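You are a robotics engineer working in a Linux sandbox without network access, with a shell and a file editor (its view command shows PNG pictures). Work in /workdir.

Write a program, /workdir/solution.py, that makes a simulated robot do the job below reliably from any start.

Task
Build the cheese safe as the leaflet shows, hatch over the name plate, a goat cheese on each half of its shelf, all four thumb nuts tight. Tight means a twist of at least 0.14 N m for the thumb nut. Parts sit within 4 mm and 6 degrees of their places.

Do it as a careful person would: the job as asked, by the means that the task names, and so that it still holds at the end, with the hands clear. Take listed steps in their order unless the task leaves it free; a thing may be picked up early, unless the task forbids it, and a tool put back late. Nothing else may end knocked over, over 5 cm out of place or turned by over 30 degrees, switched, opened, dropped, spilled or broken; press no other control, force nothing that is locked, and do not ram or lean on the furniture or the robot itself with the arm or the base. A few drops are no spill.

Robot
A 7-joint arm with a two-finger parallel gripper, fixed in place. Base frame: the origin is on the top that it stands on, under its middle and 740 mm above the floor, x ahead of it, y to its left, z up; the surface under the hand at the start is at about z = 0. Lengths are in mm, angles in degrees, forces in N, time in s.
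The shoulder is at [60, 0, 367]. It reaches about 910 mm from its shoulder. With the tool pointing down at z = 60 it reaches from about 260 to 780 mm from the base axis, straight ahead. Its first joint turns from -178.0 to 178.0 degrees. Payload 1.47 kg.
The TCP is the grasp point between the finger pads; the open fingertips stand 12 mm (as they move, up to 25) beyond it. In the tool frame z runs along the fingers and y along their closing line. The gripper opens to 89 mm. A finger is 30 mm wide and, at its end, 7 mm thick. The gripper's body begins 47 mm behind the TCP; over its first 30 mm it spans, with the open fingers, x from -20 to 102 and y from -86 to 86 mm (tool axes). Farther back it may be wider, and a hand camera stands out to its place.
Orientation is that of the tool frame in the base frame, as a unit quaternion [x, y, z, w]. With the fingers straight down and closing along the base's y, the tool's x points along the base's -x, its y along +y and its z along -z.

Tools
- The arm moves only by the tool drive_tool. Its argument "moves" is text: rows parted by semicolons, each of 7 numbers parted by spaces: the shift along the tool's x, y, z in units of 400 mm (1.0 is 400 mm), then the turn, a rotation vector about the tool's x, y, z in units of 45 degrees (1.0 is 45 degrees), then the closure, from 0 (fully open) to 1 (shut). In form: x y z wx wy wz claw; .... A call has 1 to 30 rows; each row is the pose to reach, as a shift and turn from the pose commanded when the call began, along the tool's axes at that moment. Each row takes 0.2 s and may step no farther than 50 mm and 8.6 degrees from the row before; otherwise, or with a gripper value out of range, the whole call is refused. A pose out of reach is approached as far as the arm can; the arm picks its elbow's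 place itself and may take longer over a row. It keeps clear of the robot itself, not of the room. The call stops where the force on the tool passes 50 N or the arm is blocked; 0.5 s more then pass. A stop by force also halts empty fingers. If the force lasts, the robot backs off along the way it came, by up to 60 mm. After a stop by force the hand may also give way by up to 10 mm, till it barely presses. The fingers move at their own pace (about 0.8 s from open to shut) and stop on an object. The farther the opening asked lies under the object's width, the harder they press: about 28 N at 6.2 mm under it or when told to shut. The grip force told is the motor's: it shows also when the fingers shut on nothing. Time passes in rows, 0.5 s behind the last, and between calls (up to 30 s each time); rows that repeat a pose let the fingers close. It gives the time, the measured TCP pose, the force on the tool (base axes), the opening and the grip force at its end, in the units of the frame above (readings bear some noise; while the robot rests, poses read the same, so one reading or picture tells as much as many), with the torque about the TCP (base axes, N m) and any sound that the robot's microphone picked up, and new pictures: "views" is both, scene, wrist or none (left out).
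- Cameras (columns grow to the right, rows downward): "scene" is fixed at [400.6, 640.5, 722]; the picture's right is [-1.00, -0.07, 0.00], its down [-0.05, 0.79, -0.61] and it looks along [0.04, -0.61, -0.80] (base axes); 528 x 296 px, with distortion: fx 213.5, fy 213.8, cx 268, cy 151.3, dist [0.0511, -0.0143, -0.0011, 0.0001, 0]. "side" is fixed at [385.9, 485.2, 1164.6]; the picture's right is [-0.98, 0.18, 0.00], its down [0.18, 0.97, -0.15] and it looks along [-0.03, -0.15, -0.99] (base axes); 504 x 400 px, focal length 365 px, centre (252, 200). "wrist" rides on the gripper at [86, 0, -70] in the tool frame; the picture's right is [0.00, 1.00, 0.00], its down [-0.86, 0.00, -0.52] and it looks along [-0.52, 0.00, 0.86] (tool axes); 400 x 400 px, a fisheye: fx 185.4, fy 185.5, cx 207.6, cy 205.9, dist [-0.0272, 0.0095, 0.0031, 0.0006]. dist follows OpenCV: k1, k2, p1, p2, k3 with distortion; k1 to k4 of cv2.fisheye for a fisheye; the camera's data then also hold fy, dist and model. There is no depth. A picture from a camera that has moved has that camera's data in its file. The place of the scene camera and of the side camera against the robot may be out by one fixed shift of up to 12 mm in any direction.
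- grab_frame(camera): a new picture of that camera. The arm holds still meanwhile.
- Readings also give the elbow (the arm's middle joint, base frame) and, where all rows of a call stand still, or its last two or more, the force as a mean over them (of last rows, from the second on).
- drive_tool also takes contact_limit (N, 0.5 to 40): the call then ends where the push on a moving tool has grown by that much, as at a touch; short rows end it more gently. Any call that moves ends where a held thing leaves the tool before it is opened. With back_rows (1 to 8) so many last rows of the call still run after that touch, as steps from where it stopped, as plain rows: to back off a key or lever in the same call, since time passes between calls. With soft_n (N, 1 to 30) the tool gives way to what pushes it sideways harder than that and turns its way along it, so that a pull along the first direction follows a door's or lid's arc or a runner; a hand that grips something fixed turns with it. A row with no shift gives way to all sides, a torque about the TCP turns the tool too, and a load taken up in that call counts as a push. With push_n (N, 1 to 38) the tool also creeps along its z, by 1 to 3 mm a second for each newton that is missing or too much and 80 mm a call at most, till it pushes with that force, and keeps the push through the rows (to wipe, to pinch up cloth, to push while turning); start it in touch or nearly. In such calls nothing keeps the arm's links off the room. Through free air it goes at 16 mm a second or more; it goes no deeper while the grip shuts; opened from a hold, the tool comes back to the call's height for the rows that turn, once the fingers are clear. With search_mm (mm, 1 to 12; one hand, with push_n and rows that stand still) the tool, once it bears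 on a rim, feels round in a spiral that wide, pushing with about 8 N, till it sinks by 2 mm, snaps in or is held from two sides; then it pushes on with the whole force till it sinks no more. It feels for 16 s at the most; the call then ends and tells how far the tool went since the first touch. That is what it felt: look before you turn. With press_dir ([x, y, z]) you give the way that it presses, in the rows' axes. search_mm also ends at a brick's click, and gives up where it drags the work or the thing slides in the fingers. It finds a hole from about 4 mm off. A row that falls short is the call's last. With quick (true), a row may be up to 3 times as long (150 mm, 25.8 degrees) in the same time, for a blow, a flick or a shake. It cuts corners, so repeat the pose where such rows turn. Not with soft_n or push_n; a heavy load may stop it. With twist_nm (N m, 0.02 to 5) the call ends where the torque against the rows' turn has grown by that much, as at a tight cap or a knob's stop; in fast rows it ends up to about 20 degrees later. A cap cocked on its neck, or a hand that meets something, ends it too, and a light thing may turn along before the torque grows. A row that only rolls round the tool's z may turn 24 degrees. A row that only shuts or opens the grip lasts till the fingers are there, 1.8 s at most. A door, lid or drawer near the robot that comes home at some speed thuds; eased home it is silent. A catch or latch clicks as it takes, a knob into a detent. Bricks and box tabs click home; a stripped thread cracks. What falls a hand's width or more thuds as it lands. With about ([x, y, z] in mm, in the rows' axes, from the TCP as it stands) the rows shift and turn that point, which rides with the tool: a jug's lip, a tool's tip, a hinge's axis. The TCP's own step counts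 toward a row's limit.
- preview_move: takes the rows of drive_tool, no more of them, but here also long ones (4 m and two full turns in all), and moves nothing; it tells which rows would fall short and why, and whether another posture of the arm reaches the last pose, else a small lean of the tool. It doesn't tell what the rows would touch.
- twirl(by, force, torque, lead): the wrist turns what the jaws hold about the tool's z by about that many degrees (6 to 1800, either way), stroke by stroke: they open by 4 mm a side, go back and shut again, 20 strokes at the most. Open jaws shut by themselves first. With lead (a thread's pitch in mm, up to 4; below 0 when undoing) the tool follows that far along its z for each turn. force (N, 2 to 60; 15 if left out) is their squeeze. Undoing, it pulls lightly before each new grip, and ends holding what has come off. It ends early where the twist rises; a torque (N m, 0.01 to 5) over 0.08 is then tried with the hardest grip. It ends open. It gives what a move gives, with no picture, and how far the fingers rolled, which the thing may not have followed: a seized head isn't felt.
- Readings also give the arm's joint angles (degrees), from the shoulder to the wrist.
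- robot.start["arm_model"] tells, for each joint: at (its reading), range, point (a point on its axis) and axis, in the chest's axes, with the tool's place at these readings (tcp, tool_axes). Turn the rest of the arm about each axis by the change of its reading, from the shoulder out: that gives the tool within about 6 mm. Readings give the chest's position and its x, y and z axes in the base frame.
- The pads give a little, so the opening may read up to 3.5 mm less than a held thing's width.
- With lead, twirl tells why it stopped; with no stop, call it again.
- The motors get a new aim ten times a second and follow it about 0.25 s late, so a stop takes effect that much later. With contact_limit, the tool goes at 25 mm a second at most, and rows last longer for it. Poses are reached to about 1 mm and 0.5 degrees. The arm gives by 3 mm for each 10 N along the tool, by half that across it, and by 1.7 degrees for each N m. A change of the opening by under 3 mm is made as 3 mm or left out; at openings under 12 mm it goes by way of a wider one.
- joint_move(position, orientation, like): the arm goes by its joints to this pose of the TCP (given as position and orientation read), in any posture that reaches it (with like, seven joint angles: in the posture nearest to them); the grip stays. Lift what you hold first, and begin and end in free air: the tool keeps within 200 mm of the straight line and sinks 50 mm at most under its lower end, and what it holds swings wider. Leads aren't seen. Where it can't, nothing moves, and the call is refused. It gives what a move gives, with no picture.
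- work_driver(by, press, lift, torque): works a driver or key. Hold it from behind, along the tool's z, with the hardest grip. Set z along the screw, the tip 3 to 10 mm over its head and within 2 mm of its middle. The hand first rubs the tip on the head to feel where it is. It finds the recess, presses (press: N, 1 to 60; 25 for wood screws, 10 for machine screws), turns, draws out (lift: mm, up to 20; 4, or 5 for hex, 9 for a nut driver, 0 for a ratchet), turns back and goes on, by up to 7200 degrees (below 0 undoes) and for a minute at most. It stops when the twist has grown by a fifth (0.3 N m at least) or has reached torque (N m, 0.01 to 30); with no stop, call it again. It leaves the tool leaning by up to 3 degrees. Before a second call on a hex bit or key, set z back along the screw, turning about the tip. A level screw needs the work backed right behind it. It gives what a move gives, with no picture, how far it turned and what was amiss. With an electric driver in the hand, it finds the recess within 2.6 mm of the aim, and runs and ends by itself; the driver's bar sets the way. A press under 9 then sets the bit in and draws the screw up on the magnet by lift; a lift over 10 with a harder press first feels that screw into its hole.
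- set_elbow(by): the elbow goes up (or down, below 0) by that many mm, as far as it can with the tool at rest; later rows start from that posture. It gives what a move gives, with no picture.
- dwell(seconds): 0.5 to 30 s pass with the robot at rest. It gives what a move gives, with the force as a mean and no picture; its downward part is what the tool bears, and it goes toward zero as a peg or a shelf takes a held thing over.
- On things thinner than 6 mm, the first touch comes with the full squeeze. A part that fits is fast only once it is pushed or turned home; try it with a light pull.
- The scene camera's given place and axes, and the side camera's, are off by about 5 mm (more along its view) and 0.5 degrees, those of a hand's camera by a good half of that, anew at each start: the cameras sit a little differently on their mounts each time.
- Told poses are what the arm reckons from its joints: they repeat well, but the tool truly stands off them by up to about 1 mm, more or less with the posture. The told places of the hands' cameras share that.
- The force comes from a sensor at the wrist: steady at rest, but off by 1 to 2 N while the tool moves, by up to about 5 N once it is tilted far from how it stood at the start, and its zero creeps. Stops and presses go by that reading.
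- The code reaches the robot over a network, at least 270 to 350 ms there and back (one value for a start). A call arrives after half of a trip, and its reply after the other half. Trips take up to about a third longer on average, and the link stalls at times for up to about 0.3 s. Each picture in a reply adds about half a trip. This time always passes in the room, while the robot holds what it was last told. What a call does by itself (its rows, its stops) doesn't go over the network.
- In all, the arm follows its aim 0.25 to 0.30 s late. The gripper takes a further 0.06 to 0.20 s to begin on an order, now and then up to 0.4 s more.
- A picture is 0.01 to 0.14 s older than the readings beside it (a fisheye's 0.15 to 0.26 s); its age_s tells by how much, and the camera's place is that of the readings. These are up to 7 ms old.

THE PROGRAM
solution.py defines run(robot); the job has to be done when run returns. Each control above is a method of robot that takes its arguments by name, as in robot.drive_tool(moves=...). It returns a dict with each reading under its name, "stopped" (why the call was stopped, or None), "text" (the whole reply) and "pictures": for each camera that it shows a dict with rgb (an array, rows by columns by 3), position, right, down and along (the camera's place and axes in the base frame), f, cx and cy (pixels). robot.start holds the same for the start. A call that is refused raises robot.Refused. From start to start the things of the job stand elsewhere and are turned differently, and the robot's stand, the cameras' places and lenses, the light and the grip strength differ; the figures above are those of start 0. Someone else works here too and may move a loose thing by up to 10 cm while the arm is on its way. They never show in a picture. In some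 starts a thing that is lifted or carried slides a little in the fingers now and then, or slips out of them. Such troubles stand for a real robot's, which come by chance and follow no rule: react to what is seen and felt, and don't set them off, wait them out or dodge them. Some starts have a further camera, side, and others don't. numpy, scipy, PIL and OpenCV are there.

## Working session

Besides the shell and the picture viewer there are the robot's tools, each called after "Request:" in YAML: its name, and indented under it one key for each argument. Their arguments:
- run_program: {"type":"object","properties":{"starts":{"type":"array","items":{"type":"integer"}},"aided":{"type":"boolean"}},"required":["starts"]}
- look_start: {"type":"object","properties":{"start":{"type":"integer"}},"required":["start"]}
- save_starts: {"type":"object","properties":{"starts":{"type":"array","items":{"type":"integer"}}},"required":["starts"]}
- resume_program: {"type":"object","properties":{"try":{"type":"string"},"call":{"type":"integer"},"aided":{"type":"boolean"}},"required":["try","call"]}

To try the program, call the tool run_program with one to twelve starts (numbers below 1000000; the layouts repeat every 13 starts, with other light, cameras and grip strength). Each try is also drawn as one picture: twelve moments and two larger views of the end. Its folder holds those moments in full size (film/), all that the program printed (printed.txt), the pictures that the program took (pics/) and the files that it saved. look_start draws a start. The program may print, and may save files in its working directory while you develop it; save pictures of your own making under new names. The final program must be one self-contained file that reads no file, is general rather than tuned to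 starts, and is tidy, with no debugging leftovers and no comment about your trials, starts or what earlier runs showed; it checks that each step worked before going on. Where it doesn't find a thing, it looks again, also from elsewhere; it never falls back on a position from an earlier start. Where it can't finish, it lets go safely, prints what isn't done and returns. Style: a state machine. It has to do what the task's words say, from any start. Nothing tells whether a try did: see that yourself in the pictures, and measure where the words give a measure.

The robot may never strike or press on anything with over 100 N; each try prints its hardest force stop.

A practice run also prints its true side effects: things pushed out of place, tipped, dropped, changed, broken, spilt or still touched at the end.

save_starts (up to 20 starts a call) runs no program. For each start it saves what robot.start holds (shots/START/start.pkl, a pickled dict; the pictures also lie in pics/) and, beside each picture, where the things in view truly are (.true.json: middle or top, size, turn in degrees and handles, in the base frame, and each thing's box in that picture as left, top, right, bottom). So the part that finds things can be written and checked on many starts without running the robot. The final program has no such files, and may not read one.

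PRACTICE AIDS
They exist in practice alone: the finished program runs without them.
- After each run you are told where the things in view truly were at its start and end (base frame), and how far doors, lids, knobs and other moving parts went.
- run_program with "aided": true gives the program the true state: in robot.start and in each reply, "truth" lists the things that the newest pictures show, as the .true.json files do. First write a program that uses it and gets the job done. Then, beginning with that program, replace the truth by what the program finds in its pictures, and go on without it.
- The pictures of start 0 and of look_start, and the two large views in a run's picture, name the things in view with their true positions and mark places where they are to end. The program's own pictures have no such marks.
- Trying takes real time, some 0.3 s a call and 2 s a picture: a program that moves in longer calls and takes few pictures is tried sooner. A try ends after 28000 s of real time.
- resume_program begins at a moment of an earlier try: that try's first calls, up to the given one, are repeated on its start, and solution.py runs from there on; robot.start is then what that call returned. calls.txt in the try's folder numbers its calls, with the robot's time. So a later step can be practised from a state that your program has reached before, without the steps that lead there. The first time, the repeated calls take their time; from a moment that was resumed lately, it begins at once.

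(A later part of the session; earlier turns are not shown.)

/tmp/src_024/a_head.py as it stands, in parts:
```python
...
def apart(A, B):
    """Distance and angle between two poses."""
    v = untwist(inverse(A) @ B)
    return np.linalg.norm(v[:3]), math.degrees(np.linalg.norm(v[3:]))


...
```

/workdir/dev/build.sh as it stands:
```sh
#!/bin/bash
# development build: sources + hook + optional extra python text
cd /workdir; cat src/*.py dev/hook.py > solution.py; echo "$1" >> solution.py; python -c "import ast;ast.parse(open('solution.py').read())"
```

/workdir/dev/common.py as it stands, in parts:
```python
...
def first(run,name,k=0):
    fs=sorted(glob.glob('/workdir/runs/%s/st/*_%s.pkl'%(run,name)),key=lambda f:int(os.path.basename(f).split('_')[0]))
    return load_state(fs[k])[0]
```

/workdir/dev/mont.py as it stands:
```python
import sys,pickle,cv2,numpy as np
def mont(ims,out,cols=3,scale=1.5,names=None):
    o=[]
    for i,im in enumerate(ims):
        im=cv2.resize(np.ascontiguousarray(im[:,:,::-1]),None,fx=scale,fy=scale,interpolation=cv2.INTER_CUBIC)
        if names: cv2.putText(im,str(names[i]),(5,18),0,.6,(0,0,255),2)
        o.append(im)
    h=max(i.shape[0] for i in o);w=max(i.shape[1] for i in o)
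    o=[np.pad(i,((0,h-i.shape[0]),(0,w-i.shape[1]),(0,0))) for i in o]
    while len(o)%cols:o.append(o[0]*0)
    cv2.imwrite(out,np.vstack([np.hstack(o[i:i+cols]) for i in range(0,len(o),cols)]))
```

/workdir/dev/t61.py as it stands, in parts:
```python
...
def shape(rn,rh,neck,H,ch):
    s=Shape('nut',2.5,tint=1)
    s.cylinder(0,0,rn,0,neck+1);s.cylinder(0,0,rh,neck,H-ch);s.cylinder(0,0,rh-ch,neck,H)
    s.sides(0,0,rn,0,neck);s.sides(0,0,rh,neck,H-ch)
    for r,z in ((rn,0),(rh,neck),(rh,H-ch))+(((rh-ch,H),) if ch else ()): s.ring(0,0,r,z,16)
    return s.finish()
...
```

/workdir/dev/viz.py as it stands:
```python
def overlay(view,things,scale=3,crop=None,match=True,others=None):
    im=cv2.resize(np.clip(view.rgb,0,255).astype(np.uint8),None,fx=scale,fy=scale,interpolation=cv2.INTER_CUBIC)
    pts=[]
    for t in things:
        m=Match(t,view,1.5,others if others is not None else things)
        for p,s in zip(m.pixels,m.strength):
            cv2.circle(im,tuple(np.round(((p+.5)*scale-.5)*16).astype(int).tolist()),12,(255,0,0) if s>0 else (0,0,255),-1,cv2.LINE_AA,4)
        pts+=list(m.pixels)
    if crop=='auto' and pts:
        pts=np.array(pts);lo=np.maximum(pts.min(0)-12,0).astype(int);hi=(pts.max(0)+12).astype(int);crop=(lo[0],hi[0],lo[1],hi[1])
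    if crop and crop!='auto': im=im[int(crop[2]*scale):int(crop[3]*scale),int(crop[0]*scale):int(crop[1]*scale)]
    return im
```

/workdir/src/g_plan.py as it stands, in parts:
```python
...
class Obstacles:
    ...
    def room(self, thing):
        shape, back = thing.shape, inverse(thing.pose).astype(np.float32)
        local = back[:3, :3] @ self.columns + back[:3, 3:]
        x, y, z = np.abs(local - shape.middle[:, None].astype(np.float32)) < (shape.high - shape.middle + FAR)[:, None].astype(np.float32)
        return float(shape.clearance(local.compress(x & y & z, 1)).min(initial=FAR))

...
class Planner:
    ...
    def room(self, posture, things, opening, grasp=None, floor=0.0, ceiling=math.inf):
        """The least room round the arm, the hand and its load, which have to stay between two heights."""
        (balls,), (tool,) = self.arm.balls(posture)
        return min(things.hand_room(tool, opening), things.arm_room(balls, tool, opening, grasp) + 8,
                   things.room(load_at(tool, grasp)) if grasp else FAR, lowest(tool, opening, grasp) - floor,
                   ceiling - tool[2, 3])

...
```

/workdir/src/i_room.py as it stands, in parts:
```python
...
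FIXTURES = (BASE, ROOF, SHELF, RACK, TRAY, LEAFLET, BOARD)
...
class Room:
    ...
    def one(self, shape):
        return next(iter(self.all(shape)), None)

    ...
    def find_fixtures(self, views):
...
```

```bash
cd /workdir; cat src/h_robot.py src/i_room.py src/j_seat.py
```

```text
# ---------------------------------------------------------------- driving the robot

FULLY_OPEN = 88.9
GIVE = np.r_[0.15, 0.15, 0.3, np.radians([1.7] * 3)]  # how the tool gives, along its axes, for a N or a N m


class Arm:
    """The robot's controls in terms of poses. `tool` is the commanded pose, reckoned as the camera's told place is."""

    def __init__(self, robot):
        self.robot, self.kinematics = robot, Kinematics(robot.start)
        self.mount, self.bias = np.eye(4), np.eye(4)
        self._read(robot.start)
        self.tool, self.asked = self.reading, self.opening

    def _read(self, reply):
        self.reading = pose(Rotation.from_quat(reply['orientation']).as_matrix(), reply['position'])
        self.posture = np.array(reply['joint angles'], float)
        self.wrench = np.r_[reply['force'], reply['wrist_torque']]
        self.opening, self.squeeze, self.stopped = reply['opening'], reply['finger_force'], reply.get('stopped')
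        self.rolled = reply.get('fingers rolled', 0)

    @property
    def measured(self):
        return self.reading @ self.bias

    def _call(self, control, target=None, **arguments):
        """Runs a control that is to bring the tool to the target. Returns whether it did."""
        try:
            reply = control(**arguments)
        except self.robot.Refused as refusal:
            raise Trouble(f'a move was refused: {refusal}') from refusal
        self._read(reply)
        arrived = target is not None and not self.stopped and all(np.less(apart(self.measured, target), (8, 4)))
        self.tool = target if arrived else self.measured
        return arrived

    def attempt(self, *targets, step=25.0, **options):
        """Moves the tool straight through the targets, in rows of `step` at most. Returns whether it got there."""
        rows, last = [], self.tool
        for target in targets:
            distance, turning = apart(last, target)
            n = max(1, math.ceil(distance / step - 0.01), math.ceil(turning / min(6, step)))
            rows += [blend(last, target, (i + 1) / n) for i in range(n)]
            last = target
        closure = np.clip(1 - self.asked / FULLY_OPEN, 0, 1)
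        for batch in (rows[i:i + 30] for i in range(0, len(rows), 30)):
            twists = [untwist(inverse(self.tool) @ row) / np.repeat([400, math.pi / 4], 3) for row in batch]
            moves = '; '.join(' '.join(f'{value:.6f}' for value in (*row, closure)) for row in twists)
            if not self._call(self.robot.drive_tool, batch[-1], moves=moves, **options):
                return False
        return True

    def move(self, *targets, **options):
        if not self.attempt(*targets, **options):
            raise Trouble(self.stopped or 'the arm fell short')

    def descend(self, *targets):
        """Moves down among the things, ready to stop at a touch."""
        self.move(*targets, step=12, contact_limit=10)

    def roll(self, degrees):
        self.move(*(self.tool @ turn(Z, degrees * share) for share in (0.25, 0.5, 0.75, 1)))

    def grip(self, opening):
        self.asked = opening
        self.move(self.tool)

    def swing(self, postures):
        """Turns the joints through the postures, in legs so short that the tool's path is the planned one.
        Returns whether the arm has kept to them."""
        for a, b in zip(postures, postures[1:]):
            stops = np.linspace(a, b, 1 + math.ceil((np.abs(b - a) / (45, 30, 45, 35, 60, 45, 120)).max()))
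            for before, after in itertools.pairwise(stops):
                tools = self.kinematics.chain(np.linspace(before, after, 7))[0]
                try:
                    arrived = self._call(self.robot.joint_move, tools[-1], position=tools[-1, :3, 3].tolist(), like=after.tolist(),
                                         orientation=Rotation.from_matrix(tools[-1, :3, :3]).as_quat().tolist())
                except Trouble:
                    note('refused', before.round(), after.round())
                    arrived = self.attempt(*tools[1:])
                if self.stopped:
                    raise Trouble(self.stopped)
                if not arrived or np.abs(self.posture - after).max() > 25:
                    note('astray', arrived, self.posture, after.round())
                    return False
        return True

    def twirl(self, **arguments):
        self._call(self.robot.twirl, **arguments)
        self.asked = self.opening

    def look(self):
        view = View(self.robot.grab_frame(camera='wrist')['pictures']['wrist'], self.opening, self.mount)
        self.tool, self.bias = view.tool, inverse(self.reading) @ view.tool
        return view

    def deflection(self, wrench):
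        """The twist by which the tool gives to a force and a torque, these in the room's axes."""
        return GIVE * (wrench.reshape(2, 3) @ self.tool[:3, :3]).ravel()


def lattice(pitches, reaches):
    """Offsets (x, y, yaw) on a grid with these pitches, nearest first, within an ellipsoid with these half axes."""
    axes = [np.arange(-int(reach / pitch), int(reach / pitch) + 1) * pitch for pitch, reach in zip(pitches, reaches)]
    spots = np.array(list(itertools.product(*axes)))
    away = np.linalg.norm(spots / np.maximum(reaches, 1e-6), axis=1)
    return [flat(*spots[i]) for i in np.argsort(away, kind='stable')[1:] if away[i] <= 1.01]


class Feeler:
    """Lowers a held part by touch. The part is told to be at `place @ offset @ part`, where `offset` is found on the way."""

    def __init__(self, arm, held, place):
        self.arm, self.held, self.place, self.zero = arm, held, place, arm.wrench
        self.offset, self.part = LEVEL, inverse(place) @ arm.tool @ held

    @property
    def force(self):
        """The force on the part, in the axes of its place."""
        return (self.arm.wrench - self.zero)[:3] @ self.place[:3, :3]

    @property
    def height(self):
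        """How high the part truly is over its place."""
        return (self.offset @ self.part)[2, 3] + GIVE[2] * self.force[2]

    def go(self, *parts, offset=None, **options):
        self.offset, self.part = self.offset if offset is None else offset, parts[-1]
        self.arm.move(*(self.place @ self.offset @ part @ inverse(self.held) for part in parts), **options)

    def relax(self):
        """Lets the offset follow the forces from the side."""
        wrench = (self.arm.wrench - self.zero) * (1, 1, 0, 1, 1, 1)
        wrench -= np.clip(wrench, *np.outer((-1, 1), np.repeat([0.3, 0.025], 3)))
        eased = self.arm.tool @ twist(self.arm.deflection(wrench))
        self.offset = inverse(self.place) @ eased @ self.held @ inverse(self.part)

    def lower(self, goal, step, touch, offsets=(), pivot=(0, 0, 0)):
        """Moves the part to `goal` step by step. Where it lands on something, tries the offsets. Returns whether it got there."""
        start, corners = self.part, np.array([[-LONG, 0, 0], [LONG, 0, 0]])
        n = max(1, math.ceil(np.abs(apply(goal, corners) - apply(start, corners))[:, 2].max() / step))
        for i in range(1, n + 1):
            self.relax()
            self.go(blend(start, goal, i / n), **({'step': 5, 'contact_limit': touch} if step > 5 else {'step': 2}))
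            if self.force[2] > touch and not self._search(offsets, pivot, touch):
                return False
        return True

    def _search(self, offsets, pivot, touch):
        landed, origin, lift = self.part, self.offset, shift(z=0.5 * self.force[2] + 0.8)
        deeper = shift(z=min(0, 0.3 * (self.force[2] - touch) - 0.45)) @ landed
        for offset in offsets:
            here, there = inverse(about(pivot, offset) @ origin) @ self.offset, about(pivot, offset) @ origin
            self.go(here @ lift @ landed, here @ lift @ landed, lift @ landed, lift @ landed, deeper, offset=there)
            if self.force[2] < 0.8 * touch:
                return True
        return False

    def nudge(self, direction, farthest, step, touch, back):
        """Shifts the part sideways till it bears on something, then back by `back`."""
        for _ in range(math.ceil(farthest / step)):
            self.go(self.part, offset=shift(*step * direction) @ self.offset)
            if -self.force @ direction > touch:
                break
        self.relax()
        self.go(self.part, offset=shift(*-back * direction) @ self.offset)

    def screw(self, degrees, push):
        """Turns the part clockwise while it bears down lightly."""
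        n = math.ceil(degrees / 45)
        for _ in range(n):
            self.relax()
            sink = np.clip(GIVE[2] * (push - self.force[2]), -1, 1) + PITCH * degrees / n / 360
            self.go(shift(z=-sink) @ self.part @ turn(Z, -degrees / n))

    def is_fast(self):
        """Whether the part withstands a light pull."""
        part, slack = self.part, GIVE[2] * self.force[2]
        for lift in (1.0, 1.9, 2.8, 3.7):
            self.go(shift(z=slack + lift) @ part)
            fast = self.force[2] < -1.5
            if fast:
                break
        note('pull', lift, self.force[2])
        self.go(part)
        return fast

    def unload(self):
        self.relax()
        self.go(shift(z=GIVE[2] * max(self.force[2] - 0.5, 0)) @ self.part)


# ---------------------------------------------------------------- what stands where

FIXTURES = (BASE, ROOF, SHELF, RACK, TRAY, LEAFLET, BOARD)
SMALL_PARTS = {POST: 4, CHEESE: 2, NUT: 4}
# the least support with which a thing counts as seen from close by
SEEN = {BASE: 0.4, RACK: 0.35, ROOF: 0.4, SHELF: 0.4, POST: 0.5, CHEESE: 0.5, NUT: 0.55, LONG_SCREEN: 0.35, SHORT_SCREEN: 0.35, HATCH: 0.35}


class Room:
    """The things that are known, and leads to small parts that still want a close look."""

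    def __init__(self):
        self.things, self.leads, self.maps = [], [], None
        self.covers = []  # the things that hide the table in the maps

    def all(self, shape):
        return [thing for thing in self.things if thing.shape is shape]

    def one(self, shape):
        return next(iter(self.all(shape)), None)

    def besides(self, thing):
        return [other for other in self.things if other is not thing and other.carrier is not thing]

    def put(self, thing, T):
        """Moves a thing and what it carries."""
        motion = T @ inverse(thing.pose)
        for part in with_riders(thing, self.things):
            part.pose = motion @ part.pose

    def find_fixtures(self, views):
        maps = Maps(views, (200, 0), 860, 4)
        for shape in FIXTURES:
            if not self.one(shape):
                found = [(score + fit(thing, nearest_views(views, thing.middle, 6), self.things, (6, 4, 3, 2)) + maps.paint_score(thing), thing)
                         for score, thing in search(shape, maps, self.things, 6)]
                score, thing = max(found, key=lambda pair: pair[0], default=(0, None))
                note('fixture', shape.name, [round(pair[0], 2) for pair in found], thing and thing.pose[:2, 3])
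                if score > 0.7:
                    self.things.append(thing)
                    self.things += [Thing(panel, thing.pose @ rack_seat(x), thing) for x, panel in zip(RACK_SLOTS, RACKED) if shape is RACK]

    def find_leads(self, views):
        """Notes where the small parts that are still missing may be, the likeliest first."""
        middles = np.array([thing.middle[:2] for thing in self.things if thing.shape is not LEAFLET])
        low, high = middles.min(0), middles.max(0)
        self.maps, self.leads = Maps(views, (low + high) / 2, (high - low).max() / 2 + 280, 2.5), []
        self.covers = [Thing(thing.shape, thing.pose) for thing in self.things if thing.shape in (ROOF, SHELF) and not thing.carrier]
        for shape, count in SMALL_PARTS.items():
            if len(self.all(shape)) < count:
                found = [(self._promise(thing, score, views), thing) for score, thing in search(shape, self.maps, [STAND] + self.things, 10)]
                leads = []
                for _, thing in sorted(found, key=lambda pair: -pair[0]):
                    if len(leads) < count + 3 and not any(collide(thing, lead) for lead in leads):
                        leads.append(thing)
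                note('leads', shape.name, [(round(score, 2), thing.middle.round()) for score, thing in found if thing in leads])
                self.leads += leads

    def _promise(self, thing, score, views):
        """How likely a thing is that the maps suggest with that score. Its pose is bettered on the way."""
        if thing.shape is CHEESE:
            return score * (0.2 + self.maps.colour_at('wood', 0, thing.middle + oval(40, 40, 0)).mean())
        return 0.2 * min(score, 1) + self._best(thing, [thing.pose], nearest_views(views, thing.middle, 5 if thing.shape is POST else 3))

    def next_lead(self):
        """The likeliest place of a missing part where no known thing is."""
        self.leads = [lead for lead in self.leads if len(self.all(lead.shape)) < SMALL_PARTS[lead.shape]
                      and not any(collide(lead, thing) for thing in self.things)]
        return self.leads.pop(0) if self.leads else None

    def _best(self, thing, guesses, views):
        """Moves the thing to the best fit among the guessed poses and their variants. Returns its support."""
        fits = []
        for guess in guesses:
            for T in variants(Thing(thing.shape, guess)):
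                self.put(thing, T)
                fits.append((settle(thing, views, self.things), thing.pose))
        score, T = max(fits, key=lambda pair: pair[0])
        self.put(thing, T)
        return score

    def refind(self, thing, views):
        """Measures a thing in close views, where it was or else near by. Returns whether they show it."""
        if thing.carrier:
            seen = self.refind(thing.carrier, views)
            return seen and fit(thing, views, self.things, (3, 2, 1.5), SEATED, thing.pose) > SEEN[thing.shape]
        known, others = thing.pose, self.besides(thing)
        score = self._best(thing, [known], views)
        if score < SEEN[thing.shape] + 0.2:
            there, was = thing.pose, Thing(thing.shape, known)
            taken = [STAND] + others + [lead for lead in self.leads if not collide(lead, was)]
            guesses = [found.pose for _, found in search(thing.shape, Maps(views, was.middle, 150 + thing.shape.radius, 2.5), taken, 3)
                       if np.linalg.norm(found.middle - was.middle) < 170]
            if thing.shape is BASE:
                guesses = [T if T[:3, 0] @ known[:3, 0] > 0 else T @ turn(Z, 180) for T in guesses]
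            elsewhere = self._best(thing, guesses, views) if guesses else 0
            if elsewhere > max(score, SEEN[thing.shape]) + 0.08 * (np.linalg.norm(thing.middle - was.middle) > 15):
                score = elsewhere
            else:
                self.put(thing, there)
        note('refind', thing.shape.name, round(score, 2), thing.middle.round(1), np.round(apart(known, thing.pose), 1))
        if score < SEEN[thing.shape]:
            self.put(thing, known)
        return score >= SEEN[thing.shape]

    def in_place(self, thing, views):
        """Whether the views show a part where it has been put, measured against what carries it."""
        fit(thing.carrier, views, self.things, (3, 2, 1.5), MEASURED)
        seen, loose = Thing(thing.shape, thing.pose), thing.shape is CHEESE
        score = fit(seen, views, self.besides(thing), (4, 3, 2, 1.5), ((6, 6, 2), (1, 1, 0.01)) if loose else ((2, 2, 3), (1, 1, 2)))
        distance, turning = apart(thing.pose, seen.pose)
        note('placed', thing.shape.name, round(score, 2), vp(inverse(thing.pose) @ seen.pose))
        if loose and score > SEEN[CHEESE]:
            thing.pose = seen.pose
        return score > SEEN[thing.shape] and distance < (10 if loose else 3) and turning < 4

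    def bare_spots(self, radius, thing):
        """Places on the table, within easy reach, where the survey showed nothing and no other thing stands."""
        grid = np.array(list(itertools.product(np.arange(-300.0, 800, 20), np.arange(-700.0, 700, 20), [0])))
        reach = np.linalg.norm(grid[:, :2] - SHOULDER[:2], axis=1)
        grid, reach = grid[(reach > 230) & (reach < 700)], reach[(reach > 230) & (reach < 700)]
        around = grid[:, None] + np.vstack([oval(radius + 25, radius + 25, 0), oval(radius / 2, radius / 2, 0, 6)])
        wood = np.max([self.maps.colour_at('wood', 0, around)] + [cover.distance(around) < 25 for cover in self.covers], 0).min(1)
        room = np.min([other.distance(grid + (0, 0, z)) for other in [STAND] + self.besides(thing) for z in (4, 60)], 0) - radius
        cost = np.abs(reach - 450) / 150 + np.clip(110 - room, 0, None) / 25 + np.linalg.norm(grid - thing.middle, axis=1) / 400
        spots = []
        for i in np.argsort(cost):
            if wood[i] > 0.4 and room[i] > 12 and len(spots) < 8 and all(np.linalg.norm(grid[i] - spot) > 45 for spot in spots):
                spots.append(grid[i])
        return spots


def rack_seat(x):
    return flat(x, 0, 90, SLOT_FLOOR)


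def name_plate_score(base, views, others):
    """How much more like a pale plate the middle of the base's -y side looks than that of its +y side."""
    plate = [(x, -86.5, z) for x in range(-28, 29, 7) for z in (12, 17)]
    slate = [(side * x, -86.5, 14) for side in (1, -1) for x in range(46, 80, 7)]
    scores = []
    for T in (base.pose, base.pose @ turn(Z, 180)):
        points, total, weights = apply(T, plate + slate), 0.0, 0.05
        for view in views:
            ray, pixels = view.eye - points.mean(0), view.project(points)
            on, beside = np.split(view.shows(pixels) & view.open_to(points, others), [len(plate)])
            if unit(ray) @ T[:3, 1] < -0.3 and on.mean() > 0.5 and beside.mean() > 0.3:
                blue = np.split(view.sample(pixels)[:, 2] / view.light, [len(plate)])
                weight = (unit(ray) @ T[:3, 1] * 300 / np.linalg.norm(ray)) ** 2
                total, weights = total + weight * (blue[0][on].mean() - blue[1][beside].mean()), weights + weight
        scores.append(total / weights)
    note('facing', np.round(scores, 2))
    return scores[0] - scores[1]


# ---------------------------------------------------------------- joints made by touch

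HOVER = 9.0  # how high a part waits over the first thing that it could meet
UNSEEN_SLIDE = 11.0  # and how much higher a nut or a panel does, whose place in the fingers the camera cannot measure


def come_to_rest(feeler, touch=3.0, tolerance=2.6):
    """Lowers the part until it is borne. Returns whether that is at the height of its place."""
    borne = not feeler.lower(shift(z=-2 * tolerance), 1.2, touch)
    note('rest', borne, round(feeler.height, 1), feeler.force.round(1))
    return borne and abs(feeler.height) < tolerance


def seat_post(feeler, entry):
    """Over the rod and into the socket. The post is left to the outside of its play, which gives the panels more room."""
    if not (feeler.lower(shift(z=entry - 9), 2.6, 7, lattice((2.5, 2.5, 1), (6, 6, 0))) and feeler.lower(shift(z=8.5), 25, 12)
            and feeler.lower(shift(z=2), 1.3, 2.5, lattice((0.8, 0.8, 2), (1.7, 1.7, 6.5)))):
        return False
    feeler.nudge(-unit(X + Y), 3.5, 1.2, 1.2, 0)
    return come_to_rest(feeler)


def gauge_panel(feeler, half, outward, aside, level):
    """Touches a level surface beside the panel's way with each lower corner. Returns how the panel truly sits in the fingers."""
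    hover, held, touches = feeler.part, feeler.held, []
    beside = shift(y=aside) @ hover
    feeler.go(beside, step=6)
    for side in (1, -1):
        corner = (side * half, 0, 0)
        touching = shift(side * outward, aside, level) @ about(corner, turn(Y, side * math.degrees(8 / half)))
        feeler.go(shift(z=UNSEEN_SLIDE) @ touching, step=6)
        feeler.zero = feeler.arm.wrench
        if feeler.lower(shift(z=-8) @ touching, 1.3, 0.7):
            raise Trouble('the panel does not touch where it should')
        touches.append((inverse(feeler.place) @ feeler.arm.measured, corner))
        feeler.go(shift(z=UNSEEN_SLIDE) @ feeler.part, step=6)
    feeler.go(beside, hover, offset=LEVEL, step=6)
    for _ in range(4):
        sags = [apply(tool @ held, corner)[2] - level for tool, corner in touches]
        pad, pitch = apply(inverse(held), (0, 0, 14)), (sags[0] - sags[1]) / (2 * half)
        held = held @ shift(z=-np.mean(sags) - pitch * pad[0]) @ about(pad, turn(Y, math.degrees(pitch)))
    note('gauge', vp(inverse(feeler.held) @ held))
    return held


def seat_panel(feeler, entry, half, start, slant, inward):
    """The lower corner on the camera's side goes into its groove, `inward` of its place, and on to the groove's bottom.
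    Then the other corner, which was `slant` higher, comes down."""
    lead = np.sign(apply(inverse(feeler.held), CAMERA[:3, 3])[0])
    corner, sway = (lead * half, 0, 0), math.degrees(0.7 / (2 * half))
    slanted = about(corner, turn(Y, lead * math.degrees(slant / (2 * half))))
    feeler.go(shift(z=start + 3) @ slanted, offset=shift(-lead * inward), step=6)
    if not feeler.lower(shift(z=entry - 4) @ slanted, 1, 0.9, lattice((1.8, 0.7, 1), (3.7, 2.9, 0))):
        return False
    feeler.nudge(lead * X, 8, 1.0, 0.9, 0.2)
    return (feeler.lower(shift(z=entry - 4), 1.3, 0.9, lattice((0.6, 1, sway), (1.3, 0, 5.2 * sway)), corner)
            and feeler.lower(shift(z=entry - 10), 2, 2, lattice((0.6, 1, sway), (1.3, 0, 3.2 * sway)), corner)
            and feeler.lower(shift(z=4), 13, 12) and come_to_rest(feeler, feeler.force[2] + 6, 5))


def seat_plate(feeler, entry):
    """The shelf between the posts, or the roof onto the rods."""
    return (feeler.lower(shift(z=entry - 6), 1, 1.0, lattice((0.8, 0.8, 0.45), (2.5, 2.5, 1.4)))
            and feeler.lower(shift(z=3), 11, 9) and come_to_rest(feeler, max(4.0, feeler.force[2] + 2)))


def start_nut(feeler, back, ahead):
    """Onto the tip of the rod and round by most of a turn without letting go; the hand may roll so far `back` and `ahead`.
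    Returns whether the thread has taken."""
    first = feeler.part
    for offset in [LEVEL] + lattice((1.8, 1.8, 1), (2.6, 2.6, 0)):
        if feeler.is_fast():
            return True
        height = feeler.part[2, 3] + 4
        rolls = np.linspace(0 if offset is LEVEL else -ahead, back, 5)
        feeler.go(shift(z=4) @ feeler.part)
        feeler.go(*(pose((first @ turn(Z, roll))[:3, :3], (0, 0, height)) for roll in rolls), offset=offset)
        feeler.zero = feeler.arm.wrench
        landed = not feeler.lower(shift(z=-height - 3) @ feeler.part, 1.2, 2.5)
        note('nut at', landed, round(feeler.height, 2), feeler.force, offset[:2, 3], feeler.offset[:2, 3], back, ahead)
        if landed:
            feeler.screw(back + ahead, 3)
    return feeler.is_fast()


def seat(feeler, shape, goal):
    """Brings the held part from its hover to rest at the goal. Returns whether it is there."""
    if shape is CHEESE:
        feeler.lower(shift(z=-1.5), 1.5, 0.6)
        return abs(feeler.height) < 7
    if not goal.carrier:
        return come_to_rest(feeler, 1.0, UNSEEN_SLIDE + 2 if shape is NUT else 6)
    if shape is POST:
        return seat_post(feeler, goal.entry)
    if shape in (SHELF, ROOF):
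        return seat_plate(feeler, goal.entry)
    if shape is HATCH and goal.job:
        return seat_panel(feeler, SOCKET_FLOOR + POST_HEIGHT - DECK, LONG, goal.entry, 6.5, 0.8)
    return seat_panel(feeler, goal.entry, shape.high[0], goal.entry, 12, 2)
```

```bash
cd /workdir; cat src/e_find.py; cat dev/hook.py; cat dev/smoke.py; cat dev/replay.py
```

```text
# ---------------------------------------------------------------- finding things

class Maps:
    """Maps of level planes: the edges and colours on which the views agree there, in a square round `centre`."""

    def __init__(self, views, centre, half, step):
        self.views, self.step, self.size = views, step, 8 * math.ceil(half / step / 4)
        self.origin = np.asarray(centre[:2], float) - (self.size - 1) / 2 * step
        self.edges, self.colours = functools.cache(self._edges), functools.cache(self._colours)

    def _fused(self, z, images, feature=lambda plane: plane):
        coarse = (np.arange(self.size // 8) * 8 + 3.5) * self.step
        points = np.stack(np.broadcast_arrays(self.origin[0] + coarse, self.origin[1] + coarse[:, None], z), -1)
        fused, total = 0, 0.02
        for view, image in zip(self.views, images):
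            pixels = cv2.resize(view.project(points).astype(np.float32), (self.size,) * 2)
            nearness = (300 / np.linalg.norm(points - view.eye, axis=-1)) ** 4 * (view.eye[2] > z + 30)
            weight = cv2.resize(nearness.astype(np.float32), (self.size,) * 2)
            weight *= cv2.remap(view.usable.view(np.uint8), pixels, None, cv2.INTER_NEAREST)
            fused, total = fused + weight * feature(cv2.remap(image, pixels, None, cv2.INTER_LINEAR)), total + weight
        return fused / total

    def _edges(self, z):
        """The edges at the height z as a complex map with doubled angles, split into its two parts."""
        def slope(plane):
            plane = cv2.GaussianBlur(plane, (0, 0), 0.8)
            across = cv2.Sobel(plane, -1, 1, 0) + 1j * cv2.Sobel(plane, -1, 0, 1)
            return across / np.hypot(np.abs(across), np.float32(0.2))
        edge = self._fused(z, (np.log(view.rgb[..., 0] + view.rgb[..., 1] + 40) for view in self.views), slope) ** 2
        return [cv2.GaussianBlur(np.ascontiguousarray(part), (0, 0), 0.8) for part in (edge.real, edge.imag)]

    def _colours(self, colour, z):
        return self._fused(z, (view.likeness(colour) for view in self.views))

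    def colour_at(self, colour, z, points):
        cells = ((np.asarray(points)[..., :2] - self.origin) / self.step).reshape(-1, 2)
        return ndimage.map_coordinates(self.colours(colour, z), cells.T[::-1], order=1).reshape(np.shape(points)[:-1])

    def paint_score(self, thing):
        """How much more of a thing's colour there is on it than beside it."""
        shape = thing.shape
        return sum(sign * np.mean([self.colour_at(shape.colour, round(point[2], -1), point) for point in apply(thing.pose, points)])
                   for points, sign in ((shape.painted, 1), (shape.unpainted, -1)) if len(points))

    def _terms(self, shape, rest, heights):
        """The shape as a sum of shifted maps: for each its place, a key for the map, a weight and the edge's normal."""
        terms = []
        for point, tangent, span in zip(apply(rest, shape.points), shape.tangents @ rest[:3, :3].T, shape.spans):
            z = min(heights, key=lambda height: abs(height - point[2]))
            if abs(z - point[2]) < 4 and abs(tangent[2]) < 0.3:
                terms.append([complex(*point[:2]), z, span, complex(-tangent[1], tangent[0])])
        length = sum(term[2] for term in terms)
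        for term in terms:
            term[2] /= length
        for points, sign in ((shape.painted, 1), (shape.unpainted, -1)):
            terms += [[complex(x, y), round(z), 0.6 * sign / len(points), None] for x, y, z in apply(rest, points)]
        return terms

    def peaks(self, shape, rest, heights, count, period=360.0):
        """The likeliest poses `flat(x, y, yaw) @ rest` of a shape, going by its colour and its edges at these heights."""
        terms, n = self._terms(shape, rest, heights), self.size
        radius = max(abs(term[0]) for term in terms)
        pad = int(radius / self.step) + 2
        padded = functools.cache(lambda z, plain: [np.pad(part, pad) for part in
                                                   ([self.colours(shape.colour, z)] if plain else self.edges(z))])
        best, best_yaw = np.full((n, n), -1, np.float32), np.zeros((n, n), np.float32)
        for yaw in np.linspace(0, period, math.ceil(math.radians(period) * max(radius, 25) / (2.5 * self.step)), endpoint=False):
            spin, score = np.exp(1j * math.radians(yaw)), np.zeros((n, n), np.float32)
            for spot, z, weight, normal in terms:
                row, column = pad + round((spot * spin).imag / self.step), pad + round((spot * spin).real / self.step)
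                doubled = 1 if normal is None else (normal * spin) ** 2
                for part, factor in zip(padded(z, normal is None), (doubled.real, doubled.imag)):
                    cv2.scaleAdd(part[row:row + n, column:column + n], factor * weight, score, score)
            best_yaw[score > best] = yaw
            best = np.maximum(best, score)
        rows, columns = np.nonzero(best == cv2.dilate(best, np.ones((2 * int(12 / self.step) + 1,) * 2, np.uint8)))
        order = np.argsort(-best[rows, columns])[:count]
        return [(float(best[r, c]), Thing(shape, flat(*(self.origin + np.array([c, r]) * self.step), best_yaw[r, c]) @ rest))
                for r, c in zip(rows[order], columns[order])]


def nearest_views(views, point, count):
    """The views that show the point from nearest."""
    showing = [view for view in views if view.shows(view.project(point))]
    return sorted(showing, key=lambda view: np.linalg.norm(view.eye - point))[:count]


def lying(shape, height, tilt=90.0):
    """The pose of a thing on its side, its z axis along x, its middle at that height over the origin."""
    return shift(z=height) @ turn(Y, tilt) @ shift(*-shape.middle)


def upright(thing):
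    return abs(thing.pose[2, 2]) > 0.8


def spot_shape(colour, inside, outside, z):
    s = Shape('spot', 1)
    s.paint(colour, oval(inside, inside, z, 6), oval(outside, outside, z))
    return s


def post_top_shape():
    """The bright end of a post round its dark bore."""
    s = block_shape('post top', 15, 15, POST_HEIGHT, 5)
    s.paint('bright', oval(9, 9, POST_HEIGHT), np.vstack([oval(0, 0, POST_HEIGHT), oval(27, 27, POST_HEIGHT, 6)]))
    return s


# for each kind of thing: what to search with, how that rests, the heights of its edges, its period in yaw, and how the thing rests
SEARCHES = {
    BASE: [(BASE, LEVEL, [DECK], 180, LEVEL)],
    ROOF: [(ROOF, LEVEL, [10, 43], 360, LEVEL)],
    SHELF: [(SHELF, LEVEL, [8, 33], 360, LEVEL)],
    RACK: [(FULL_RACK, LEVEL, [RACK_TOP, 72, 180], 360, LEVEL)],
    TRAY: [(TRAY, LEVEL, [TRAY_TOP], 180, LEVEL)],
    BOARD: [(BOARD, LEVEL, [8], 180, LEVEL)],
    LEAFLET: [(LEAFLET, LEANING_BACK, [5, 267], 360, LEVEL)],
    POST: [(post_top_shape(), shift(z=z), [POST_HEIGHT + z], 90, LEVEL) for z in (0, SLOT_FLOOR)]
    + [(PLAIN_POST, lying(POST, 15), [30], 180, LEVEL), (PLAIN_POST, lying(POST, 32, 82), [38, 47, 56], 360, LEVEL)],
    CHEESE: [(spot_shape('cheese', 14, 38, 30), LEVEL, [], 1, shift(z=4))],
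    NUT: [(spot_shape('brass', 4, 24, 12), LEVEL, [], 1, lying(NUT, NUT_RADIUS))],
}


def variants(thing):
    """The poses that a coarse search cannot tell from the thing's."""
    shape, T = thing.shape, thing.pose
    if shape is POST:
        return [T @ turn(Z, a) for a in range(0, 360, 90)]
    if shape in (ROOF, SHELF):
        return [T, T @ turn(Z, 180)]
    if shape is NUT:
        x, y, z = thing.middle
        z -= NUT_HEIGHT / 2 if upright(thing) else NUT_RADIUS
        ground = flat(x, y, 0, z if z > 5 else 0)
        return ([ground @ turn(Z, yaw) @ lying(NUT, NUT_RADIUS) for yaw in range(0, 360, 30)]
                + [ground @ lying(NUT, NUT_HEIGHT / 2, tilt) for tilt in (0, 180)])
    return [T]


def settle(thing, views, others, reaches=(4, 3, 2, 1.5)):
    """Fits a thing that rests on the table or on something low, with the play that this leaves it."""
    shape = thing.shape
    if shape is CHEESE:
        return fit(thing, views, others, reaches, ((20, 20, 4), (10, 10, 0.01)))
    if shape in (POST, NUT) and not upright(thing):
        play = ((15, 15, 4), (2, 5, 20)) if shape is POST else ((15, 15, 0.5), (0.01, 1, 20))
        return fit(thing, views, others, reaches, play, pose(turn(Z, bearing(thing.pose[:3, 2]))[:3, :3], thing.middle))
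    return fit(thing, views, others, reaches, ((15, 15, 0.5), (0.1, 0.1, 0.01)) if shape is NUT else ((20, 20, 2), (0.4, 0.4, 20)))


def rested(thing, others):
    """The thing, raised if it is over the cheese board."""
    over = any(other.shape is BOARD and other.distance(thing.middle * (1, 1, 0)) < 0.1 for other in others)
    return Thing(thing.shape, shift(z=BOARD.high[2] - thing.skin[:, 2].min()) @ thing.pose) if over else thing


def collide(thing, other):
    return other.distance(thing.middle) < 0 or thing.gap(other) < -7.5


def search(shape, maps, others, count):
    """The likeliest things of a kind that the maps show where nothing else is, each with its score."""
    def plausible(thing):
        return ((shape is LEAFLET or math.dist(thing.middle[:2], SHOULDER[:2]) < REACH)
                and (not len(shape.unpainted) or maps.paint_score(thing) > 0.06) and not any(collide(thing, other) for other in others))

    found = []
    for pattern, rest, heights, period, final in SEARCHES[shape]:
        guesses = ((score, rested(Thing(shape, peak.pose @ final), others)) for score, peak in maps.peaks(pattern, rest, heights, 400, period))
        found += itertools.islice((guess for guess in guesses if plausible(guess[1])), count)
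    return sorted(found, key=lambda pair: -pair[0])




# ================= development hook (not part of the final program)
import pickle, os, time, sys, json
np.set_printoptions(precision=2, suppress=True, linewidth=200)
SHAPES = {k: v for k, v in list(globals().items()) if isinstance(v, Shape)}
DEV = dict(calls=0, clock=0, folder=os.getcwd(), t0=time.process_time(), log=[], pics={}, truth={})
def vp(T):
    v = untwist(T); return np.r_[v[:3], np.degrees(v[3:])].round(2)
def fmt(a):
    if isinstance(a, (list, tuple, np.ndarray)): return '(' + ' '.join(fmt(x) for x in a) + ')'
    return '%g' % round(float(a), 2) if isinstance(a, (float, np.floating)) else str(a)
def note(*a): print('  [%d]' % DEV['calls'], *map(fmt, a))
class Proxy:
    def __init__(s, robot): s.r, s.start, s.Refused = robot, robot.start, robot.Refused
    def __getattr__(s, name):
        def call(**kw):
            DEV['calls'] += 1
            try: d = getattr(s.r, name)(**kw)
            except s.r.Refused as e:
                DEV['log'].append((DEV['calls'], name, kw, str(e))); raise
            DEV['clock'] = d.get('clock', DEV['clock'])
            for c in d.get('pictures', {}).values(): c['call'] = DEV['calls']
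            DEV['log'].append((DEV['calls'], name, kw, {k: v for k, v in d.items() if k != 'pictures'}))
            t = d.get('text', '')
            for line in t.split('\n'):
                if 'sound' in line.lower(): note('!!', line[:100])
            if d.get('stopped'): note('stopped', name, d['stopped'][:110])
            return d
        return call
_view_init = View.__init__
def _init(self, picture, opening, mount):
    _view_init(self, picture, opening, mount); self.source = picture.get('source') or (RUN_TAG, picture.get('call'))
    DEV['pics'][self.source[1]] = opening
View.__init__ = _init
@functools.cache
def picture_index(tag):
    import glob
    folder = os.path.dirname(glob.glob('/workdir/runs/*/tag_' + tag)[0])
    calls = [c for c, name, kw, d in pickle.load(open(folder + '/log.pkl', 'rb'))[0] if name == 'grab_frame']
    files = sorted(glob.glob(folder + '/pics/*_wrist.png'), key=lambda f: int(os.path.basename(f).split('_')[0]))
    return dict(zip(calls, files[-len(calls):]))
def find_picture(source):
    f = picture_index(source[0])[source[1]]
    c = json.load(open(f[:-3] + 'json')); c['rgb'] = cv2.imread(f)[:, :, ::-1]; c['source'] = source; return c
class Saver(pickle.Pickler):
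    def persistent_id(s, o):
        if isinstance(o, Shape): return next((('shape', k) for k, v in SHAPES.items() if v is o), None)
        if isinstance(o, View): return ('view', o.source, o.opening)
        if isinstance(o, Maps): return ('maps', [(v.source, v.opening) for v in o.views], o.origin + (o.size - 1) / 2 * o.step, o.size * o.step / 2 - 0.01, o.step)
        if isinstance(o, Proxy): return ('robot',)
        if isinstance(o, type) and o.__name__ in globals(): return ('class', o.__name__)
        if o is s.mount: return ('mount',)
class Loader(pickle.Unpickler):
    def persistent_load(s, i):
        def view(source, opening):
            if source not in s.cache: s.cache[source] = View(find_picture(source), opening, s.mount)
            return s.cache[source]
        if i[0] == 'shape': return SHAPES[i[1]]
        if i[0] == 'class': return globals()[i[1]]
        if i[0] == 'view': return view(*i[1:])
        if i[0] == 'maps': return Maps([view(*v) for v in i[1]], *i[2:])
        return s.robot if i[0] == 'robot' else s.mount
def save_state(b, state, path):
    with open(path, 'wb') as f:
        pickle.dump((b.arm.mount, state.name, DEV['calls']), f); s = Saver(f); s.mount = b.arm.mount; s.dump(b)
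def load_state(path, robot=None):
    with open(path, 'rb') as f:
        mount, state, DEV['calls'] = pickle.load(f); s = Loader(f); s.mount, s.robot, s.cache = mount, robot, {}
        return s.load(), State[state]
def checkpoint(b, state):
    if not RUN_TAG: return
    print('%s call %d t %.0f cpu %.0f' % (state.name, DEV['calls'], DEV['clock'], time.process_time() - DEV['t0']), flush=True)
    os.makedirs('st', exist_ok=True); save_state(b, state, 'st/%d_%s.pkl' % (DEV['calls'], state.name))
    if STOP(b, state): raise SystemExit
RUN_TAG, RESUME = None, {}
def STOP(b, state): return False
def run(robot):
    global RUN_TAG
    import glob, io, contextlib, traceback
    robot = Proxy(robot)
    out = open('trace.txt', 'w', buffering=1)
    RUN_TAG = 'x%d_%d' % (time.time_ns(), os.getpid())
    open('tag_' + RUN_TAG, 'w').close()
    with contextlib.redirect_stdout(out):
        try:
            if 'arm_model' in robot.start and not RESUME: Builder(robot).run()
            else:
                path = RESUME['path'] if 'path' in RESUME else min(RESUME['paths'], key=lambda p: np.linalg.norm(load_state(p)[0].arm.posture - robot.start['joint angles']))
                b, state = load_state(path, robot); b.run(State[RESUME['state']] if 'state' in RESUME else state)
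        except SystemExit: pass
        except Exception: traceback.print_exc(file=out)
    pickle.dump((DEV['log'], DEV['pics']), open('log.pkl', 'wb')); out.close()
    L = open('trace.txt').read().split('\n')
    import resource
    print('\n'.join([l[:110] for l in L[:-3] if l[:1].islower()][-4:] + [l[:110] for l in L[-3:]]), resource.getrusage(0).ru_maxrss // 1000, 'MB')
def skipping():
    _choose = Builder.choose
    def choose(s):
        st = _choose(s)
        if st is State.RETIRE and s.open_jobs:
            for j in s.open_jobs: j.part = True; print('skipped', j.name)
            return State.CHOOSE
        return st
    Builder.choose = choose
def only(*keep):
    global leaflet_steps
    _steps = leaflet_steps
    leaflet_steps = lambda: [s for i, s in enumerate(_steps()) if i in keep]
# offline smoke test of the seat routines with a fake arm
exec(open('/workdir/dev/common.py').read())
class FA:
    wrench=np.zeros(6);tool=downward((400,0,200),0);n=0;floor=0;fast=False;rolled=0
    def move(s,*T,**o):
        for t in T:
            d=untwist(inverse(s.tool)@t)[5]; s.tool=t; z=(s.tool@held)[2,3]-s.floor
            if z<0: s.rolled+=math.degrees(d); s.fast|=s.rolled>400
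        s.n+=1;s.wrench=np.r_[0,0,(-z if s.fast else max(0,-z))/0.3,0,0,0]
    deflection=Arm.deflection
for st in leaflet_steps():
    j=st[0];g=fitting_grasps(j.shape)[0];held=inverse(g.tool);a=FA();a.tool=shift(400,0,j.entry+HOVER)@g.tool
    f=Feeler(a,held,shift(400))
    if j.shape is NUT: a.floor=6.3; print(start_nut(f,100,200),a.n,a.rolled)
    else: print(j.name,seat(f,j.shape,Goal(j,1,j.seat,LEVEL,j.entry)),a.n)

class GA(FA):
    measured=property(lambda s:s.tool)
    def move(s,*T,**o):
        s.tool=T[-1];s.n+=1;z=apply(s.tool@true,[[-half,0,0],[half,0,0]])[:,2].min()-100
        s.wrench=np.r_[0,0,max(0,-z)/0.5,0,0,0]
for sh in (SHORT_SCREEN,HATCH):
  for k,sl,sw in ((0,0,0),(50,5,4),(121,3,-5)):
    g=fitting_grasps(sh)[k];held=inverse(g.tool);half=sh.high[0];true=shift(z=14+sl)@turn(Y,sw)@shift(z=-14)@held
    a=GA();a.tool=shift(400,0,120)@g.tool;h=gauge_panel(Feeler(a,held,shift(400)),half,10,10.5,100);print(vp(inverse(true)@h),a.n)
# offline: run the survey on the recorded replies of a run; saves the state after it to dev/sv/<layout>.pkl
exec(open('/workdir/dev/common.py').read())
class Replay:
    class Refused(Exception): pass
    def __init__(s,run):
        n=int(run.split('start')[1]); s.start=pickle.load(open('/workdir/shots/%d/start.pkl'%(n%13),'rb'))
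        s.L=pickle.load(open('/workdir/runs/%s/log.pkl'%run,'rb'))[0]; s.tag=glob.glob('/workdir/runs/%s/tag_*'%run)[0].split('tag_')[1]
def survey_state(run):
    r=Replay(run); b=load_state('/workdir/runs/%s/st/0_SURVEY.pkl'%run,r)[0]
    op=pickle.load(open('/workdir/runs/%s/log.pkl'%run,'rb'))[1]; I=sorted(picture_index(r.tag))
    n=next((i+1 for i in range(len(I)-1) if i>20 and I[i+1]-I[i]>3),len(I))
    V=[View(find_picture((r.tag,c)),op[c],b.arm.mount) for c in I[:n]]
    calibrate(V); b.room.find_fixtures(V)
    calibrate(V,[t for t in b.room.things if t.shape in (BASE,ROOF,SHELF,TRAY)])
    b.room.find_leads(V); b.views=V; b.surveys=1
    b.arm._read([d for c,nm,kw,d in r.L if c<=I[n-1] and isinstance(d,dict) and 'position' in d][-1]); b.arm.tool=V[-1].tool; b.arm.asked=FULLY_OPEN
    return b
if __name__=='__main__' and len(sys.argv)>1:
    os.makedirs('/workdir/dev/sv',exist_ok=True)
    for run in sys.argv[1:]:
        print('==',run); b=survey_state(run); name_plate_score(b.room.one(BASE),b.views,b.room.things)
        b.arm.robot=None; save_state(b,State.INSPECT,'/workdir/dev/sv/%d.pkl'%(int(run.split('start')[1])%13))
```

```bash
cd /workdir; cat > dev/t72.py <<'E'
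exec(open('/workdir/dev/common.py').read())
def note(*a):
    if a[0]=='fixture' and a[1] in ('leaflet',): print(run,*map(fmt,a),flush=True)
for run in sys.argv[1:]:
    b=first(run,'INSPECT');old=[t for t in b.room.things if t.shape in FIXTURES];b.room.things=[]
    b.room.find_fixtures(b.views)
    print('   ',[(t.shape.name,round(apart(t.pose,b.room.one(t.shape).pose)[0]) if b.room.one(t.shape) else None) for t in old],flush=True)
E
OMP_NUM_THREADS=1 timeout 560 python dev/t72.py 024_start56 024_start61 023_start43 023_start48 024_start64; cat /tmp/d3.txt
```

```text
024_start56 fixture leaflet (1.79 1.32 1.32 1.26 1.16 1.16) (726.72 50.13)
    [('base', 0), ('roof', 0), ('shelf', 0), ('rack', 0), ('tray', 0), ('leaflet', 767), ('board', 0)]
024_start61 fixture leaflet (1.28 1.54 1.33 1.5 1.06 1.04) (202.49 -740.82)
    [('base', 0), ('roof', 0), ('shelf', 0), ('rack', 0), ('tray', 0), ('leaflet', 487), ('board', 0)]
023_start43 fixture leaflet (1.86 1.42 1.5 1.52 1.35 1.3) (726.76 50.85)
    [('base', 0), ('roof', 0), ('shelf', 0), ('rack', 0), ('tray', 0), ('leaflet', 793), ('board', 1)]
023_start48 fixture leaflet (1.79 1.49 1.17 1.52 1.14 0.96) (202.57 -739.04)
    [('base', 0), ('roof', 0), ('shelf', 0), ('rack', 0), ('tray', 0), ('leaflet', 0), ('board', 0)]
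024_start64 fixture leaflet (1.81 1.39 1.4 1.36 1.34 1.07) (533.78 -344.52)
    [('base', 0), ('roof', 0), ('shelf', 0), ('rack', 0), ('tray', 0), ('leaflet', 0), ('board', 0)]
```

```bash
cd /workdir; sleep 20; cat /tmp/d3.txt; ps aux | grep dry | head -3; OMP_NUM_THREADS=1 python dev/smoke.py 2>&1 | tail -22
```

```text
3 cpu 103 post1.1 post1.5 post3.2 >post3.0 post4.6 shor2.5 shor6.6 long3.1 shel1.2 chee3.4 chee3.0 shor0.3 shor1.5 >long1.9 long0.3 roof0.5 >nut4.9 nut1.2 cent235 roll335 >nut4.4 nut1.0 cent275 roll330 >nut4.6 nut2.1 cent275 roll335 >nut4.8 nut4.8 cent170 roll115 hatc1.9 LEFT []
agent    13530  0.0  0.0   4320  2676 ?        S    17:27   0:00 grep dry
  [0] rest True -0 (0 0 5.6)
roof True 21
  [0] pull 3.7 0
  [0] nut at True 6.3 (0 0 3.22) (0 0) (0 0) 100 200
  [0] pull 3.7 0
  [0] nut at True 6.3 (0 0 4.95) (-1.8 0) (-1.8 0) 100 200
  [0] pull 1 -3.33
True 48 600.0
  [0] rest True -0 (0 0 6.1)
hatch True 78
  [0] gauge (-0 -0 0.41 -0 0 0)
[-0.   -0.    0.41 -0.    0.    0.  ] 24
  [0] gauge (4.46 -0 -2.82 0 -4.43 0)
[ 0.06  0.    1.13 -0.   -0.43 -0.  ] 19
  [0] gauge (5.5 0 -2.19 -0 -5.35 -0)
[-0.74  0.    0.89  0.   -0.35  0.  ] 20
  [0] gauge (0 0 0.4 -0 -0 -0)
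[ 0.   0.   0.4 -0.  -0.  -0. ] 24
  [0] gauge (11.96 0 -2.79 0 -4.13 0)
[ 0.02  0.    0.9  -0.   -0.13 -0.  ] 19
  [0] gauge (15.54 0 -1.53 0 -5.33 -0)
[-0.1   0.    1.09  0.   -0.33  0.  ] 21
```

```bash
cd /workdir; dev/build.sh "def STOP(b,state): return DEV['clock']>4600"; rm -rf /tmp/src_025; cp -r src /tmp/src_025; OMP_NUM_THREADS=1 timeout 300 python dev/replay.py 022_start28 2>&1 | tail -5 | cut -c1-200; df -h /workdir | tail -1; du -sh runs
```

```text
  [0] fixture board (2.15 1.6 1.54 1.24 1.4 0.96) (666.14 60.17)
  [0] leads post ((0.92 (509 309 73)) (0.9 (530 239 73)) (0.96 (246 485 73)) (0.93 (523 102 73)) (0.59 (296 187 9)) (0.51 (428 362 13)) (0.56 (421 191 11)))
  [0] leads cheese ((0.5 (661 -52 19)) (0.39 (733 48 19)) (0.06 (231 673 19)) (0.06 (741 498 19)) (0.08 (653 236 19)))
  [0] leads nut ((0.8 (448 137 9)) (0.67 (615 19 9)) (0.59 (574 158 9)) (0.64 (586 224 9)) (0.21 (-91 -156 10)) (0.2 (-15 -529 9)) (0.15 (-29 -542 9)))
  [0] facing (0.36 0.01)
/dev/vda        252G  3.4G   78G   5% /
1.7G	runs
```

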